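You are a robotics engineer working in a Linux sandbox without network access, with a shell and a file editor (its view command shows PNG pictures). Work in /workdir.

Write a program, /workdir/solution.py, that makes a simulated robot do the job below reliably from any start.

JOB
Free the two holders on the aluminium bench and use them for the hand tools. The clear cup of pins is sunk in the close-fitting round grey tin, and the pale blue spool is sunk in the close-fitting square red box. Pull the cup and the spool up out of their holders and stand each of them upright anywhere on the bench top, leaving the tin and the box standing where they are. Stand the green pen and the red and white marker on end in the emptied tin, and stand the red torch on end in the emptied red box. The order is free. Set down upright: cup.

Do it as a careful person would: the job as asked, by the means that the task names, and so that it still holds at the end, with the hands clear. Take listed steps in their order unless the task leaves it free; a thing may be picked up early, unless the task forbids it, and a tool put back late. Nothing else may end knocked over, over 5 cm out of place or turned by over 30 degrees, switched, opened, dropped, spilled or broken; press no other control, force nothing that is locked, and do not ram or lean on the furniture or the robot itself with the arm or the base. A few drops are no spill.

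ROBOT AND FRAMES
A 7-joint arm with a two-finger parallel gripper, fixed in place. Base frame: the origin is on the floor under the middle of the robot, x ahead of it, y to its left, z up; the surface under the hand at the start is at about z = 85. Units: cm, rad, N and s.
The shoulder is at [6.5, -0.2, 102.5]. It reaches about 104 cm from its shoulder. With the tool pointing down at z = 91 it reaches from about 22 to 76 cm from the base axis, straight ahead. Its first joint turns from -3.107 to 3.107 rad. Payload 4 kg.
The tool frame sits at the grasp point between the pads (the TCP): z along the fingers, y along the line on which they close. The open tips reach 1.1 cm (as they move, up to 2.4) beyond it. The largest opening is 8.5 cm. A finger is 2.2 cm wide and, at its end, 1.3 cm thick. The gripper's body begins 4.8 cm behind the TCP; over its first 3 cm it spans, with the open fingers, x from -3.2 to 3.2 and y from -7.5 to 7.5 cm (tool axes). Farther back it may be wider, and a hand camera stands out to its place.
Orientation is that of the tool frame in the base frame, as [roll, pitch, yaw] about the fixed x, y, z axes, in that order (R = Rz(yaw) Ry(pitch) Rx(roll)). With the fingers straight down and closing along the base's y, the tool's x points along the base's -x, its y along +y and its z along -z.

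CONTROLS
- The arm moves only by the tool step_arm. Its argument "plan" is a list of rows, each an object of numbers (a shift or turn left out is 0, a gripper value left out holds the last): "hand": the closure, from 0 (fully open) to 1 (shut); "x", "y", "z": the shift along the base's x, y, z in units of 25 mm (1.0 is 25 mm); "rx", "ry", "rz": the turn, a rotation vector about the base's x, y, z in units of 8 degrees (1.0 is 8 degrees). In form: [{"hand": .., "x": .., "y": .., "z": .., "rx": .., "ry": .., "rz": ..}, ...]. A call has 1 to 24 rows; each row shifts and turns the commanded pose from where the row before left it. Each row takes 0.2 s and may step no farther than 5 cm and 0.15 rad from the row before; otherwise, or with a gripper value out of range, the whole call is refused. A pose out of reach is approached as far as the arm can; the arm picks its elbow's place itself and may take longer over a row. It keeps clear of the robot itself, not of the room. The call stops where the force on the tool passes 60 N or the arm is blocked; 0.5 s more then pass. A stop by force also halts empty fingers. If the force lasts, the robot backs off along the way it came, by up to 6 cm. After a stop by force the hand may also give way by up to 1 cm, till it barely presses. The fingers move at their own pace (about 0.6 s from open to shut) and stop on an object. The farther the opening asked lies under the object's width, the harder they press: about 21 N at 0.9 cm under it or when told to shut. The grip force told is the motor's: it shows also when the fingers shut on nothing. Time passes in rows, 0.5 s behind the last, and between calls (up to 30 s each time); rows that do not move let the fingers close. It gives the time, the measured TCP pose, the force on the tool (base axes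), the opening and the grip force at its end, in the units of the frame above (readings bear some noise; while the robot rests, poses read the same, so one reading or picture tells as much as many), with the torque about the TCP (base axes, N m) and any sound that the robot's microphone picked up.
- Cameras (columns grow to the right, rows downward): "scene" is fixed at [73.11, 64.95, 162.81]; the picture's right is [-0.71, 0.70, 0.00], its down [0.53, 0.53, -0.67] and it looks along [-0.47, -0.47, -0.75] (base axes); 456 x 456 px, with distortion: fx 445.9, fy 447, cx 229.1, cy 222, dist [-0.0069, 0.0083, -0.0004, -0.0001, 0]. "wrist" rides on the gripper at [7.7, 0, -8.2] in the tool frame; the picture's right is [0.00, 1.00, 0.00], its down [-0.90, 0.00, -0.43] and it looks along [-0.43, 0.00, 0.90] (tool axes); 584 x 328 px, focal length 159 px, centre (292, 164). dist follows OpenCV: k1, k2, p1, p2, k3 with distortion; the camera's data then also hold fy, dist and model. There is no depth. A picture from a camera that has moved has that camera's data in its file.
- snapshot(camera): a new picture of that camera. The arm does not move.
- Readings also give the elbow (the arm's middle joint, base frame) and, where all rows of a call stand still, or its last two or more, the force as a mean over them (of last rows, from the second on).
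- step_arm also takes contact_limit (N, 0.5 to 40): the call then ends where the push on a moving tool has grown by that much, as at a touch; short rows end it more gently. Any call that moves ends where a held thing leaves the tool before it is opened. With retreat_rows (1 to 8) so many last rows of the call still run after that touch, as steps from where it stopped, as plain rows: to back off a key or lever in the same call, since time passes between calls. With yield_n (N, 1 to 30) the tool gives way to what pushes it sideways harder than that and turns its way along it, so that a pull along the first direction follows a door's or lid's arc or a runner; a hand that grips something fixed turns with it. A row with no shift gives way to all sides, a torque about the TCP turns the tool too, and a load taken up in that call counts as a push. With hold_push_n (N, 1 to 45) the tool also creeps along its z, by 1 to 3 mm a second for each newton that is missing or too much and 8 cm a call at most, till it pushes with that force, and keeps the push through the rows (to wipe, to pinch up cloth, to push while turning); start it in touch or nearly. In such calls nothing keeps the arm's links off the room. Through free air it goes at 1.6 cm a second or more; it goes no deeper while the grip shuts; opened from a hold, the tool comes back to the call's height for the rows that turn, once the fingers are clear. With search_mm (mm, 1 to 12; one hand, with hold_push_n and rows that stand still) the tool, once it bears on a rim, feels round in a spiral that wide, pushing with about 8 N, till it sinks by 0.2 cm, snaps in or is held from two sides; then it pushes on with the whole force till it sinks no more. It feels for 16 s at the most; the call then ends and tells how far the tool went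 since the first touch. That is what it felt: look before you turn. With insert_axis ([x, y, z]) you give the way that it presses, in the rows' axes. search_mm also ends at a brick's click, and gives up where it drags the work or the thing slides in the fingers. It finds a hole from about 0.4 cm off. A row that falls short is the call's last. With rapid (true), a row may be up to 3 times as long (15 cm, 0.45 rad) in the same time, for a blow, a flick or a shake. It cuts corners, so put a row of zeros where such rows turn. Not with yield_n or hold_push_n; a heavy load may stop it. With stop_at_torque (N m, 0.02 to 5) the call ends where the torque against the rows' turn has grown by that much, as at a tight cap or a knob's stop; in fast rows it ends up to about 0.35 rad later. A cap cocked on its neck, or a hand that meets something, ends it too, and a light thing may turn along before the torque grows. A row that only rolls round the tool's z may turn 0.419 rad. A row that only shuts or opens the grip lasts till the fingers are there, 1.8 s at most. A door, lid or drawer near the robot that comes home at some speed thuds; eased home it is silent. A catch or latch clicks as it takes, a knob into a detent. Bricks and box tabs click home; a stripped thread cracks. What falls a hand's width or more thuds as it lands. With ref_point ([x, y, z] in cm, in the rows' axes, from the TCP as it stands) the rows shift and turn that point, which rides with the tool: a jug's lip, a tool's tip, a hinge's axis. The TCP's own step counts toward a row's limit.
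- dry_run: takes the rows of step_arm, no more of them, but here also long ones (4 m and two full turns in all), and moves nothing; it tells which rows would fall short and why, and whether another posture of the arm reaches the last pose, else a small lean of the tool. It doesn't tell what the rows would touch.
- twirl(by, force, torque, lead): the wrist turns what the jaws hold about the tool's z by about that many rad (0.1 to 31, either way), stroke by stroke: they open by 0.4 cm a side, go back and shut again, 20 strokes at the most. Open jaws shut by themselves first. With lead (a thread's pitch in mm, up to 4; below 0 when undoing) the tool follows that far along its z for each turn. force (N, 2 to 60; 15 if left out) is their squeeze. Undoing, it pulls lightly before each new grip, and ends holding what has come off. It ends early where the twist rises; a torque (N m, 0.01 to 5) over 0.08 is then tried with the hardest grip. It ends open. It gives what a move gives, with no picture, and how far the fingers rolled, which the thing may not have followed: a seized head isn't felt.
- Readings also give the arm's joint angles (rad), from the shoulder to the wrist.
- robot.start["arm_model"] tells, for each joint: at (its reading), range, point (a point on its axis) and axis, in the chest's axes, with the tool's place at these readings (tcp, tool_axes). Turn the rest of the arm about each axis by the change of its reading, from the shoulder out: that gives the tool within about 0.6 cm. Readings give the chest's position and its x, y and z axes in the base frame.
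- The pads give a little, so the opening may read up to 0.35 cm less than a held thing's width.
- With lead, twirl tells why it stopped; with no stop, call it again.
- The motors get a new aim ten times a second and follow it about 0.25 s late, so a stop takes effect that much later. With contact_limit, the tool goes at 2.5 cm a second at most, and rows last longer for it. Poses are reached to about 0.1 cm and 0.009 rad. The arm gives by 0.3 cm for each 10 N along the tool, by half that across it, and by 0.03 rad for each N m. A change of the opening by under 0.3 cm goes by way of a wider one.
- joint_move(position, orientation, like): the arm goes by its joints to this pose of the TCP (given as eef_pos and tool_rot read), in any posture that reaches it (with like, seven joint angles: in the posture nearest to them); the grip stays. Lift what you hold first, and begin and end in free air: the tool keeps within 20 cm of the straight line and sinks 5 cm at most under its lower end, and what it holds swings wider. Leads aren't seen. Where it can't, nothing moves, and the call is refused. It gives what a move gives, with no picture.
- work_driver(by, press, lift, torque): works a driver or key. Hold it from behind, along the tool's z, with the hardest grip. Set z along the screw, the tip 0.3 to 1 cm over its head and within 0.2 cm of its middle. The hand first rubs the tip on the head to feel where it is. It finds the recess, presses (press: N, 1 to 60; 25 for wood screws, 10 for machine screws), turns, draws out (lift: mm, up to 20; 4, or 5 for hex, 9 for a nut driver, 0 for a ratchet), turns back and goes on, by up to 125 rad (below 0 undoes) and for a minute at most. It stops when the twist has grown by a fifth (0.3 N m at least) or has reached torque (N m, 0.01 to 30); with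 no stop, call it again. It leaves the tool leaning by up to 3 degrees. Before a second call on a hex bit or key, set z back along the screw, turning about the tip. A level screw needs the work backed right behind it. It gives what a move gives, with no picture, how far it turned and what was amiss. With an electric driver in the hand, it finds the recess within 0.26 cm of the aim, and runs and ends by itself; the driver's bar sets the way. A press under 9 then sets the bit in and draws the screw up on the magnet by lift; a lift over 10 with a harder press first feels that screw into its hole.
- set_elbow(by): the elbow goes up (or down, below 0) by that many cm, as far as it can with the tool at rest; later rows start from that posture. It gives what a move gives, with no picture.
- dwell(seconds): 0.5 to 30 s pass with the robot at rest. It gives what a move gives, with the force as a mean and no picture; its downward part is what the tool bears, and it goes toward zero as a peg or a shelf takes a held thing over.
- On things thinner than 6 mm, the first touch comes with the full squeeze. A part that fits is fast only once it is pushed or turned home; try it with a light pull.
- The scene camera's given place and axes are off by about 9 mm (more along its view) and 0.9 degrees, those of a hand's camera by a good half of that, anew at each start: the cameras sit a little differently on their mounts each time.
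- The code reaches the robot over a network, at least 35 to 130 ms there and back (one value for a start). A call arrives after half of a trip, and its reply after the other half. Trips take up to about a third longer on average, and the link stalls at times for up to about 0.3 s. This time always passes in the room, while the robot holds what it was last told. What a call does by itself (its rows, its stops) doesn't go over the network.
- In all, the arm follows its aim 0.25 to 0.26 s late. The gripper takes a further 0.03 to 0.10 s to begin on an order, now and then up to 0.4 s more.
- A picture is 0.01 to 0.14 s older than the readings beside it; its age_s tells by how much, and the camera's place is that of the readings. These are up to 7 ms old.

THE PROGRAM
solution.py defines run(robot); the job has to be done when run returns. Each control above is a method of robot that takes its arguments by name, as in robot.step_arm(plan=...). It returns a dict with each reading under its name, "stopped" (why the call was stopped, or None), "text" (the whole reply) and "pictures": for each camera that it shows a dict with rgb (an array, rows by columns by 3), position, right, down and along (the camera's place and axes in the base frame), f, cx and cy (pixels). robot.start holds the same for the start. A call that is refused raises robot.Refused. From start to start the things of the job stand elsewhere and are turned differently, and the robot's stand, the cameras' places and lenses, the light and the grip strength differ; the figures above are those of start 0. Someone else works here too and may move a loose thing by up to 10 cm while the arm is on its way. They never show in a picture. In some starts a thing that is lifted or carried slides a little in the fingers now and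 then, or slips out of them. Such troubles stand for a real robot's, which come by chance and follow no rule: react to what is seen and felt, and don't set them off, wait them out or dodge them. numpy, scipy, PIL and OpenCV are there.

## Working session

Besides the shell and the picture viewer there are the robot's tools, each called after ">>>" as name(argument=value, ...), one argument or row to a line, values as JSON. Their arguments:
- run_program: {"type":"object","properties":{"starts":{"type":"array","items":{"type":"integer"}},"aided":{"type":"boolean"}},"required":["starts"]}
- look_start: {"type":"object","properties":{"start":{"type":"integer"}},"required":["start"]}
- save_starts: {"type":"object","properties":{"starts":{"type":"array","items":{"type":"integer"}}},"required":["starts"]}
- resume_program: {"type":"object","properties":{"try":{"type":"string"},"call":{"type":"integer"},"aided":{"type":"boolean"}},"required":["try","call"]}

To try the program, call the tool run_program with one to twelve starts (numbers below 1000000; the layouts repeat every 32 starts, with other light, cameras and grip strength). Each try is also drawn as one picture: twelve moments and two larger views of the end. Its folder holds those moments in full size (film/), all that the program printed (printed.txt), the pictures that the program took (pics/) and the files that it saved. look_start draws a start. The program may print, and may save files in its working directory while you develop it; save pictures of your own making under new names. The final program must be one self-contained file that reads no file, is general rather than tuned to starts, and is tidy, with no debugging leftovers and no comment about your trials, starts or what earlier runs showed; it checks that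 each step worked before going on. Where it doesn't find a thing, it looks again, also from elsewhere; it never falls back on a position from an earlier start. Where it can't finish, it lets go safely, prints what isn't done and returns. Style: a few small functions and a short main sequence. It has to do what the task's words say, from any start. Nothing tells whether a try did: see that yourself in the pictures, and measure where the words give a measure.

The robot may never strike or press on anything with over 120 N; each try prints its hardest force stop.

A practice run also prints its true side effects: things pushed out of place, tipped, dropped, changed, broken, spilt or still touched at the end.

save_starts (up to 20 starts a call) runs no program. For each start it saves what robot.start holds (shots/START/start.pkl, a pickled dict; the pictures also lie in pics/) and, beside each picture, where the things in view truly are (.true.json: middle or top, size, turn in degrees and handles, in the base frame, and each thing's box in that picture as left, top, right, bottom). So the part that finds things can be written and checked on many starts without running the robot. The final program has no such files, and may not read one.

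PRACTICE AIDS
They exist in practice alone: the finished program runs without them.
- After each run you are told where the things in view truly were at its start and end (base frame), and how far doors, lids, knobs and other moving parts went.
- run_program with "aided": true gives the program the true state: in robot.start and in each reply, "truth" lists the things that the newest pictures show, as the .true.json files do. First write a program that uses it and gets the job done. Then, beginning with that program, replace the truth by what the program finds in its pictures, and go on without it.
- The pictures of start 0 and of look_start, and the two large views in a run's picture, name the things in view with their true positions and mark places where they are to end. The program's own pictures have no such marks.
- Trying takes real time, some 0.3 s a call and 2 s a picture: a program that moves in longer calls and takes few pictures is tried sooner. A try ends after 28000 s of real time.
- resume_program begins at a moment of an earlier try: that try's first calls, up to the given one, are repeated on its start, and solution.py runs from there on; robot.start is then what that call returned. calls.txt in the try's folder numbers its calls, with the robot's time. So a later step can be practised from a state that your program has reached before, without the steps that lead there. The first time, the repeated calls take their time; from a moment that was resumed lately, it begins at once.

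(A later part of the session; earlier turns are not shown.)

View /workdir/runs/023_start56/film.png

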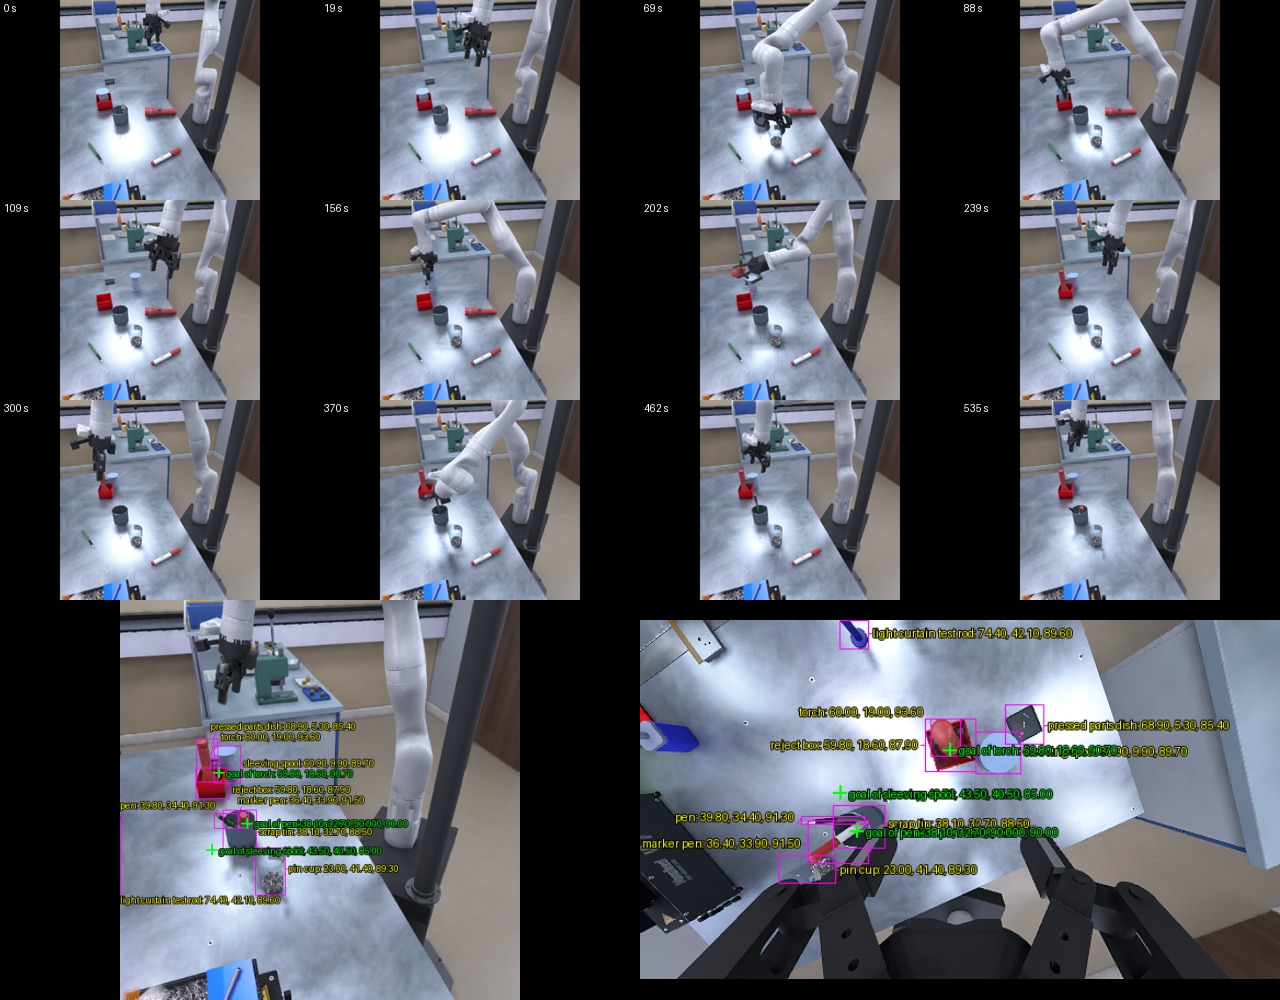

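```bash
cd /workdir && wc -l core.py dbg.py && cat core.py | sed -n 1,520p
```

```text
 1043 core.py
   87 dbg.py
 1130 total
"""Free the tin and the box, then stand the hand tools on end in them.

Things are found by fitting their outlines to the pictures. Each grasp is chosen
among many by the strain on the joints and the room around the hand.
Units: cm and rad, in the base frame.
"""
from collections import Counter, namedtuple
from contextlib import suppress

import cv2
import numpy as np
from scipy.ndimage import map_coordinates, maximum_filter1d
from scipy.spatial import cKDTree
from scipy.spatial.transform import Rotation

BENCH = 85.0
FLOOR = BENCH + 0.4  # the inside bottom of a holder
OPEN = 8.53
SLIDE = 3.3  # the height kept in hand for a held thing's sliding down in the fingers
UP = np.array([0.0, 0.0, 1.0])
SHOULDER = np.array([6.5, 0.0, 102.5])
MAPPED = 90  # how far round the shoulder the bench is searched and mapped
NEVER = 1000  # the cost of a pose that cannot be taken
SEEN = 0.45  # the least fit at which a thing counts as seen
AROUND = np.radians(np.arange(0, 360, 15))


class Setback(Exception):
    """A step did not go as planned."""


class OutOfReach(Setback):
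    """The arm cannot get to a pose."""


# ---------------------------------------------------------------- geometry

def norm(v):
    return np.linalg.norm(v, axis=-1)


def unit(v):
    return v / norm(v)[..., None]


def ramp(x, low, high):
    return np.clip((x - low) / (high - low), 0, 1)


def heading(angle):
    return np.stack([np.cos(angle), np.sin(angle), np.zeros_like(angle)], -1)


def azimuth(p):
    return np.arctan2(p[..., 1] - SHOULDER[1], p[..., 0] - SHOULDER[0])


def level(pose, z):
    """The points at height z over poses (x, y, ...)."""
    return np.concatenate([pose[..., :2], np.full_like(pose[..., :1], z)], -1)


def flat_gap(points, cloud):
    """How far each point is from the cloud, seen from above."""
    return cKDTree(cloud[:, :2]).query(points[..., :2])[0]


def about_up(angles):
    return Rotation.from_rotvec(np.outer(angles, UP)).as_matrix()


def frame(y, z):
    return np.stack([np.cross(y, z), y, z], -1)


def pointing(yaw, tilt):
    """Hand orientations: fingers down, tipped towards yaw, with the camera on that side."""
    tilt = np.asarray(tilt)[..., None]
    return frame(heading(yaw - np.pi / 2), np.sin(tilt) * heading(yaw) - np.cos(tilt) * UP)


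def tube(foot, axis, length, radius):
    """Points on a cylinder's wall."""
    side = unit(np.cross(axis, [0.6, 0.5, 0.4]))
    ring = radius * heading(AROUND)[:, :2] @ [side, np.cross(axis, side)]
    return (foot + np.linspace(0, length, int(length) + 2)[:, None, None] * axis + ring).reshape(-1, 3)


def around(middle, radius, step=0.7):
    """A grid of points on the bench's plane."""
    x, y = np.meshgrid(np.arange(-radius, radius, step), np.arange(-radius, radius, step))
    offsets = np.stack([x, y, 0 * x], -1)[np.hypot(x, y) < radius]
    points = level(middle, BENCH) + offsets
    return points[(points[:, 0] > -25) & (points[:, 1] > -45)]


# ---------------------------------------------------------------- seeing

class View:
    """A picture as colour maps that can be read at points in space."""

    def __init__(self, picture, shift=np.zeros(3), on_wrist=False):
        self.axes = np.array([picture["right"], picture["down"], picture["along"]])
        self.position = picture["position"] + shift @ self.axes
        self.focal = np.array([picture["f"], picture.get("fy", picture["f"])])
        self.centre = np.array([picture["cx"], picture["cy"]]) - 0.5
        self.dist = picture.get("dist", (0, 0))
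        rgb = picture["rgb"].astype(np.float32) + 8
        r, g, b = np.moveaxis(rgb, -1, 0)
        value, grey = rgb.max(-1), np.log(rgb.mean(-1))
        dim, saturation = value < 0.45 * np.percentile(value, 70), 1 - rgb.min(-1) / value
        solid = cv2.morphologyEx(np.float32(dim | (saturation > 0.45)), cv2.MORPH_CLOSE, np.ones((9, 9)))
        pale = cv2.erode(np.float32(~dim & (saturation <= 0.55)), None)
        rough = cv2.morphologyEx(cv2.GaussianBlur(grey, (0, 0), 1), cv2.MORPH_GRADIENT, np.ones((3, 3)))
        ahead = np.s_[:len(grey) // 2, grey.shape[1] // 3:-grey.shape[1] // 3]
        tint, violet = (cv2.GaussianBlur(np.log(ratio), (0, 0), 1) for ratio in (b / r, r * b / g / g))
        tint, violet = (hue - np.median(hue[ahead][value[ahead] < 245]) for hue in (tint, violet))
        odd = (rough > 0.12) | ((tint < -0.17) & (value < 235))
        v, u = (np.indices(grey.shape) - self.centre[::-1, None, None]) / self.focal[0]
        hidden = np.where(on_wrist & (v > 0.1 + 0.5 * np.maximum(abs(u) - 0.55, 0)), np.nan, 0)
        self.maps = {
            "red": ramp(1 - np.maximum(g, b) / r, 0.15, 0.45),
            "green": ramp(1 - np.maximum(r, b) / g, 0.03, 0.22),
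            "blue": (b * b / r).clip(150, 400) / 50,
            "steel": tint.clip(0) * pale / 0.12,
            "violet": violet.clip(0) * pale / 0.06,
            "dull": -np.log(b * b / r) / 0.2,
            "dark": -grey / 0.3,
            "black": -value.clip(50, 170) / 70,
            "solid": solid + hidden,
            "bare": np.where(solid, -0.75, np.where(odd, -2, 1)) + hidden,
        }

    def pixels(self, points):
        """The rows and the columns at which the points show."""
        ray = (points - self.position) @ self.axes.T
        uv = ray[..., :2] / np.maximum(ray[..., 2:], 1e-3)
        r2 = np.minimum((uv * uv).sum(-1, keepdims=True), 1)
        uv = self.centre + self.focal * uv * (1 + self.dist[0] * r2 + self.dist[1] * r2 * r2)
        return uv[..., 1], uv[..., 0]

    def read(self, colour, points):
        """The map's values at the points, NaN where they are out of sight."""
        return map_coordinates(self.maps[colour], self.pixels(points), order=1, cval=np.nan)

    def contrast(self, colour, inner, outer):
        return np.nan_to_num(np.clip(self.read(colour, inner) - self.read(colour, outer), -1, 1))

    def blur(self, points, slack):
        """How far to either side of an edge to read, in cm."""
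        return np.maximum(1.1 * norm(points - self.position) / self.focal[0], slack)[..., None]


def best_two(scores):
    """Scores from several views as one, by the two that show the thing best."""
    scores = np.sort(scores, 0)[-2:]
    return 0.35 * scores[0] + 0.65 * scores[-1]


def blobs(views, colour, points, inner, outer, count):
    """The points where the colour is strongest on an inner ring against an outer one."""
    rings = [points[:, None] + radius * heading(AROUND[::3]) for radius in (inner, outer)]
    strength = [view.contrast(colour, *rings).mean(1) for view in views]
    return points[np.argsort(-best_two(strength))[:count]]


def with_yaws(points, yaws):
    return np.c_[np.repeat(points[:, :2], len(yaws), 0), np.tile(yaws, len(points))]


class Upright:
    """A thing of upright outlines (colour, half width, foot, top, square), of which a share may be hidden.

    Its pose is x, y and yaw.
    """

    def __init__(self, name, *outlines, hidden=0):
        self.name, self.outlines, self.hidden = name, outlines, hidden
        self.top = BENCH + max(outline[3] for outline in outlines)

    @staticmethod
    def rim(poses, half, square):
        """Points round the outline on the bench, and their outward normals."""
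        if square:
            normal = heading(poses[:, 2:] + np.repeat(AROUND[::6], 8))
            offset = normal + np.tile(np.linspace(-0.85, 0.85, 8), 4)[:, None] * np.cross(UP, normal)
        else:
            normal = offset = heading(np.linspace(0, 2 * np.pi, 32, endpoint=False))
        return level(poses, BENCH)[:, None] + half * offset, normal

    def score(self, view, poses, slack):
        scores = []
        for colour, half, foot, top, square in self.outlines:
            points, normal = self.rim(poses, half, square)
            to_camera = view.position - points
            facing = (to_camera * normal).sum(-1) / norm(to_camera[..., :2]).clip(5)
            far_side = facing < 0 if square else ramp(facing, 0.3, -0.3)
            points = points + (foot + (top - foot) * far_side)[..., None] * UP
            gap = view.blur(points, slack) * normal
            edge = np.sort(view.contrast(colour, points - gap, points + gap), 1)
            scores.append((edge.mean(1) + edge[:, int(32 * self.hidden):].mean(1)) / 2)
        return np.mean(scores, 0)

    def guesses(self, views, points):
        colour, _, _, top, square = self.outlines[0]
        return with_yaws(blobs(views, colour, points + top / 2 * UP, 3, 7.5, 1000), AROUND[:6 if square else 1])

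    def cloud(self, pose):
        return np.vstack([self.rim(pose[None], half, square)[0][0] + z * UP
                          for _, half, _, top, square in self.outlines for z in np.linspace(0, top, 7)])


class Tool:
    """A rod of coloured bands (colour, from, to, radius, sharp ends), measured from the end it is to stand on.

    Its pose when lying is x and y of its middle and the yaw from that end to the other.
    """

    def __init__(self, name, length, width, grips, bands, slope=0.0):
        self.name, self.length, self.width, self.grips = name, length, width, grips
        self.bands, self.slope = bands, slope
        self.radius = max(band[3] for band in bands)

    def lying(self, poses):
        """The foot and the axis of the tool as it lies on the bench."""
        axis = unit(heading(poses[..., 2]) + self.slope * UP)
        return level(poses - axis * self.length / 2, BENCH + self.radius - 2.5 * self.slope), axis

    def match(self, view, foot, axis, slack, bands=None):
        """How well the view shows the bands' sides and ends, for each foot and axis."""
        scores, weights = [], []
        for colour, start, end, radius, *ends in bands or self.bands:
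            spine = foot + np.linspace(start, end, int(end - start) + 3)[:, None, None] * axis
            ray, gap = unit(spine - view.position), view.blur(spine, max(slack, 0.17 * radius))
            sine = norm(np.cross(axis, ray)).clip(0.2)[..., None]
            side = np.cross(axis, ray) / sine
            left, right = (view.contrast(colour, spine + k * (radius - gap).clip(0), spine + k * (radius + gap))
                           for k in (side, -side))
            scores.append((np.minimum(left, right) / 2 + (left + right) / 4)[1:-1].mean(0))
            weights.append(np.sqrt(end - start))
            for i in ends:
                outward = axis if i else -axis
                near = np.cross(axis, side[i]) * radius
                if (end if i else start) in (0, self.length):
                    near = near * 0.85 * np.sign((outward * ray[i]).sum(-1, keepdims=True))
                step = outward * gap[i] / sine[i]
                scores.append(view.contrast(colour, spine[i] + near - step, spine[i] + near + step))
                weights.append(0.5)
        return np.average(scores, 0, weights)

    def score(self, view, poses, slack):
        return self.match(view, *self.lying(poses), slack)

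    def guesses(self, views, points):
        colour, start, end, radius = self.bands[0][:4]
        spots = blobs(views, colour, points + self.radius * UP, 0, radius + 1.5, 400)
        poses = with_yaws(spots, np.arange(48) * np.pi / 24)
        return poses + (self.length - start - end) / 2 * heading(poses[:, 2])

    def cloud(self, pose):
        return tube(*self.lying(pose), self.length, self.radius)


class Toppled(Tool):
    """The spool lying on its side: a rod with a disc `width` thick at each end."""

    def __init__(self, name, length, width, radius, barrel):
        super().__init__(name, length, width, (width / 2, length - width / 2), [barrel])
        self.radius = radius

    def score(self, view, poses, slack):
        foot, axis = self.lying(poses)
        spoke = np.einsum("ak,knd->and", heading(AROUND)[:, :2], np.broadcast_arrays(UP, np.cross(axis, UP)))
        rim = foot + np.reshape(self.grips, (2, 1, 1, 1)) * axis + self.radius * spoke
        normal = unit(np.cross(np.cross(axis, spoke), rim - view.position))
        normal *= np.sign((normal * spoke).sum(-1, keepdims=True))
        edge = rim + self.width / 2 * np.sign((normal * axis).sum(-1, keepdims=True)) * axis
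        gap = view.blur(rim, slack) * normal
        discs = view.contrast("steel", edge - gap, edge + gap).mean(1)
        return 0.3 * self.match(view, foot, axis, slack) + 0.5 * (discs.min(0) + discs.mean(0))

    def guesses(self, views, points):
        return with_yaws(blobs(views, "violet", points + self.radius * UP, 1.5, 7.5, 600), AROUND[:12])


def climb(score, x, spread, rounds=9, count=150):
    """Improve x by ever narrower random sampling; returns it with its score."""
    random = np.random.default_rng(0)
    for k in range(rounds):
        tries = x + random.normal(size=(count, len(x))) * spread * 0.7 ** k
        tries[0] = x
        x = tries[np.argsort(-score(tries))[:6]].mean(0)
    return x, score(x[None])[0]


def best_fit(score, guesses, spread):
    """Refine the three most promising guesses that lie apart, and keep the best."""
    rough, fits = score(guesses, 0.5), []
    for _ in range(3):
        guess = guesses[rough.argmax()]
        x, _ = climb(lambda tries: score(tries, 0.4), guess, spread, 4, 80)
        fits.append(climb(lambda tries: score(tries, 0), x, 0.6 * spread))
        rough[norm(guesses[:, :2] - guess[:2]) < 2] = -9
    return max(fits, key=lambda fit: fit[1])


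def find(thing, views, points, least=SEEN):
    """The thing's pose, sought round these points of the bench, or None."""
    def score(poses, slack):
        return best_two([thing.score(view, poses, slack) for view in views])

    if not len(points):
        return None
    pose, fit = best_fit(score, thing.guesses(views, points), np.array([0.5, 0.5, 0.08]))
    return pose if fit > least else None


def agree(thing, a, b, within):
    if a is None:
        return False
    turned = isinstance(thing, Tool) and norm(heading(a[2]) - heading(b[2])) > 0.2
    return norm(a[:2] - b[:2]) < within and not turned


def camera_shift(picture, p, R):
    """How far the wrist camera sits off its stated place, from the edges of the open fingertips."""
    y = OPEN / 2
    edges = [((0.94, y + 0.1, 1.1), (0.94, y + 0.55, 1.1), (0.8, 0, 0.6), 8),
             ((0.94, y, 1.1), (-0.94, y, 1.1), (0, -1, 0), 6),
             ((-0.94, y, 1.1), (-0.94, y, -2.4), (0, -1, 0), 10),
             ((0.94, y + 0.79, 1.1), (0.94, y + 0.79, 0.4), (0, 1, 0), 2)]
    points = np.vstack([np.linspace(a, b, n + 2)[1:-1] for a, b, _, n in edges])
    normals = np.vstack([[normal] * n for _, _, normal, n in edges])
    points, normals = (np.vstack([v, v * [1, -1, 1]]) @ R.T for v in (points, normals))
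    view = View(picture)

    def score(shifts, gaps):
        at = p + points - (shifts @ view.axes)[:, None]
        return np.mean([view.contrast("black", at - gap * normals, at + gap * normals) for gap in gaps], (0, 2))

    shift, _ = climb(lambda x: score(x, (0.15, 0.3, 0.5)), np.zeros(3), np.array([0.5, 0.5, 1.0]), 8, 600)
    return climb(lambda x: score(x, (0.05, 0.1)), shift, np.array([0.08, 0.08, 0.16]), 8)


# ---------------------------------------------------------------- the things

TIN_WALL = ("dark", 3.73, 0, 7.0, False)
BOX_WALL = ("red", 3.9, 0, 5.7, True)
TIN = Upright("tin", TIN_WALL)
BOX = Upright("box", BOX_WALL, hidden=0.4)
FULL_BOX = Upright("box", BOX_WALL, ("blue", 3.4, 9.6, 9.9, False), hidden=0.4)
FROM, TO = 0, -1
TORCH = Tool("torch", 16.7, 2.95, (10.0, 12.5),
             [("red", 0, 3.95, 2.2, FROM), ("red", 5.95, 16.7, 1.45, TO)], slope=-0.06)
MARKER = Tool("marker", 13.5, 1.8, (10.5, 6.5, 2.5),
              [("red", 9.05, 13.5, 0.9, FROM, TO), ("red", 0, 0.85, 0.82, FROM, TO)])
PEN = Tool("pen", 14.2, 1.05, (10.8, 7.0, 3.0),
           [("green", 1.0, 9.1, 0.5, FROM, TO), ("dark", 9.1, 12.4, 0.5)])

# A filling is gripped `grip` above its foot. It looks like `full` in its holder, like `alone` upright on the bench
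# and like `toppled` on its side, and is sought within `stray` of where it left the fingers.
Filling = namedtuple("Filling", "name width height grip holder full alone toppled stray")
FILLINGS = (Filling("cup", 6.15, 8.5, 8.8, TIN, TIN, Upright("cup", ("dull", 2.4, 0, 2.2, False)), None, 4),
            Filling("spool", 6.8, 9.5, 8.6, BOX, FULL_BOX, Upright("spool", ("blue", 3.4, 9.2, 9.5, False)),
                    Toppled("spool", 9.5, 0.4, 3.4, ("violet", 1.5, 8.0, 2.4)), 25))

# A tool enters its holder at one of `entries` ahead of the middle, as seen from the hand, with its top leaning
# away by `lean`. It then goes `press` farther, to rest on the rim. `shows` are the bands to be seen afterwards.
Berth = namedtuple("Berth", "name tool holder entries press lean shows")
BERTHS = (Berth("torch", TORCH, BOX, (0, -1.3, 1.3), 0, 0, [("red", 11.5, 16.7, 1.45, TO)]),
          Berth("pen", PEN, TIN, (1.0, 0), 1.4, 0.16, [("green", 4.0, 9.1, 0.5, TO), PEN.bands[1]]),
          Berth("marker", MARKER, TIN, (-1.2, 0), 0, 0, MARKER.bands[:1]))


class Bench:
    """What is known to stand on the bench: the job's things, and clutter carved out of the pictures."""

    def __init__(self):
        self.poses, self.clouds = {}, {"robot": tube(level(SHOULDER, 75), UP, 33, 5.5)}
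        self.last_held = {}
        self.emptied, self.slipped, self.toppled, self.placed = set(), set(), set(), set()
        self.cells = around(SHOULDER, MAPPED, 1.25)
        self.bare = np.zeros(len(self.cells), bool)
        self.to_ours = np.full(len(self.cells), np.inf)
        self.voxels = self.cells[:, None] + np.arange(0.5, 20, 1.5)[:, None] * UP
        self.solid = np.zeros(self.voxels.shape[:2], int)
        self.empty = np.zeros(self.voxels.shape[:2], bool)

    def carve(self, view):
        seen = view.read("solid", self.voxels)
        self.solid += seen > 0.5
        self.empty |= seen < 0.5

    def map_top(self, views):
        self.bare = np.nansum([view.read("bare", self.cells) for view in views], 0) > 0

    def note(self, name, cloud):
        self.clouds[name] = cloud
        self.to_ours = np.minimum(self.to_ours, flat_gap(self.cells, cloud))

    def forget(self, name):
        self.clouds.pop(name, None)
        self.poses.pop(name, None)

    def others(self, name):
        return np.vstack([cloud for other, cloud in self.clouds.items() if other != name])

    def locate(self, thing, views, near=SHOULDER, within=MAPPED, steady=0.0, least=SEEN):
        """Look for the thing where no other is, and note it. A known pose within `steady` of the new one is kept."""
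        points = around(near, within)
        pose = find(thing, views, points[flat_gap(points, self.others(thing.name)) > 1.2], least)
        if pose is not None:
            if not agree(thing, self.poses.get(thing.name), pose, steady):
                self.poses[thing.name] = pose
            self.note(thing.name, thing.cloud(self.poses[thing.name]))
        return pose

    def trace(self, filling, views):
        """Note where the cup or spool has ended up: back in its holder, on its side, or upright on the bench."""
        name, holder = filling.name, filling.holder
        self.forget(name)
        self.toppled.discard(name)
        pose = find(filling.alone, views, around(self.last_held[name], filling.stray))
        if pose is not None and norm(pose[:2] - self.poses[holder.name][:2]) < 6.5:
            self.emptied.discard(holder)
        elif pose is None and filling.toppled and self.locate(filling.toppled, views) is not None:
            self.emptied.add(holder)
            self.toppled.add(name)
        else:
            place = level(self.last_held[name] if pose is None else pose, BENCH)
            self.note(name, tube(place, UP, filling.height, filling.width / 2))
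            if pose is not None:
                self.emptied.add(holder)
                self.poses[name] = pose

    def shows(self, filling, views):
        """Whether the cup or spool has been seen upright on the bench after being set down there."""
        name = filling.name
        if name in self.last_held and name not in self.placed:
            self.trace(filling, views)
            if name in self.poses and name not in self.toppled | self.slipped:
                self.placed.add(name)
        return name in self.placed

    def obstacles(self, left_out=None):
        stacked = np.logical_and.accumulate((self.solid > 1) & ~self.empty, 1) & (self.to_ours > 3.8)[:, None]
        return cKDTree(np.vstack([self.voxels[stacked], self.others(left_out)]))

    def crowding(self, points, radius, left_out):
        """For each row of points, a cost for coming near clutter, an edge or another thing."""
        taken = np.vstack([self.cells[~self.bare & (self.to_ours > 2.5)], self.others(left_out)])
        room = np.minimum(flat_gap(points, taken), MAPPED - 5 - norm((points - SHOULDER)[..., :2]))
        return 40 * ramp(room.min(1) - radius, 4, 0)

    def hindrance(self, spots, radius):
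        """A cost for standing a thing where it would be in the hand's way later."""
        cost = np.zeros(len(spots))
        for name, cloud in self.clouds.items():
            cost += (1 if name in ("tin", "box", "cup") else 6) * ramp(flat_gap(spots, cloud) - radius, 15, 3) ** 2
            if name in ("tin", "box"):
                cost += 4 * ramp(flat_gap(spots, np.linspace(cloud.mean(0), SHOULDER, 30)) - radius, 15, 3)
        return cost


# ---------------------------------------------------------------- the arm

def singular(q):
    """From 0 to 1, how near the postures come to having shoulder and wrist straight at once."""
    return ramp(np.hypot(q[..., 1], q[..., 5]), 0.35, 0.05)


class Arm:
    """The arm's kinematics, for many postures at once."""

    def __init__(self, start):
        model, origin, chest = start["arm_model"], np.array(start["chest position"]), np.array(start["chest axes"])
        self.at = np.array(model["at"])
        self.low, self.high = np.array(model["range"]).T
        self.points, self.axes = origin + model["point"] @ chest, unit(model["axis"] @ chest)
        self.tcp, self.tool = origin + model["tcp"] @ chest, (model["tool_axes"] @ chest).T

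    def forward(self, q):
        """The hand's poses and the Jacobians (lengths in units of 30 cm)."""
        R, shift, points, axes = np.tile(np.eye(3), (len(q), 1, 1)), 0, [], []
        for angle, point, axis in zip((q - self.at).T[..., None, None], self.points, self.axes):
            points.append(R @ point + shift)
            axes.append(R @ axis)
            K = np.cross(np.eye(3), axis)
            R = R @ (np.eye(3) + np.sin(angle) * K + (1 - np.cos(angle)) * (K @ K))
            shift = points[-1] - R @ point
        p = R @ self.tcp + shift
        return p, R @ self.tool, np.concatenate([np.cross(axes, p - points) / 30, axes], 2).transpose(1, 2, 0)

    def postures(self, p, R):
        """Elbow-up joint angles for the poses, and how near each comes to a limit."""
        q = np.tile([0, 0.5, 0, 1.4, 0, 1.1, 0], (len(p), 1))
        q[:, 0] = azimuth(p - 31 * R[:, :, 2])
        roll = self.forward(q)[1].transpose(0, 2, 1) @ R
        q[:, 6] = np.arctan2(roll[:, 0, 1] - roll[:, 1, 0], roll[:, 0, 0] + roll[:, 1, 1])
        for k in range(32):
            now_p, now_R, J = self.forward(q)
            error = np.c_[(p - now_p) / 30, np.cross(now_R, R, axis=1).sum(2) / 2][..., None]
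            pull = (-0.3 * (k < 25) * q * np.eye(7)[2])[..., None]
            Jt = J.transpose(0, 2, 1)
            step = (pull + Jt @ np.linalg.solve(J @ Jt + 1e-3 * np.eye(6), error - J @ pull))[..., 0]
            q = (q + step / np.maximum(1, 2 * abs(step).max(1, keepdims=True)) + np.pi) % (2 * np.pi) - np.pi
            q[:, 3] = q[:, 3].clip(0.1, 2.9)
        margin = np.minimum(q - self.low - 0.2 * np.eye(7)[3], self.high - q)
        strain = (((0.35 - margin).clip(0) / 0.2) ** 2).sum(1) + 0.2 * q[:, 4] ** 2
        strain += ramp(abs(q[:, 5]), 0.35, 0) ** 2 + 20 * singular(q) ** 2
        return q, np.where((norm(error[..., 0]) < 0.005) & (margin.min(1) > 0), strain, NEVER)


def finger_reach(width):
    """How far the fingertips reach beyond the TCP."""
    return np.interp(width, [2.1, 4.25, 6.1, 8.5], [2.42, 2.2, 1.88, 1.07])


def hand_balls(width):
    """Balls (x, y, z, radius) in the tool frame that fill the hand and wrist; the first four are the fingers."""
```

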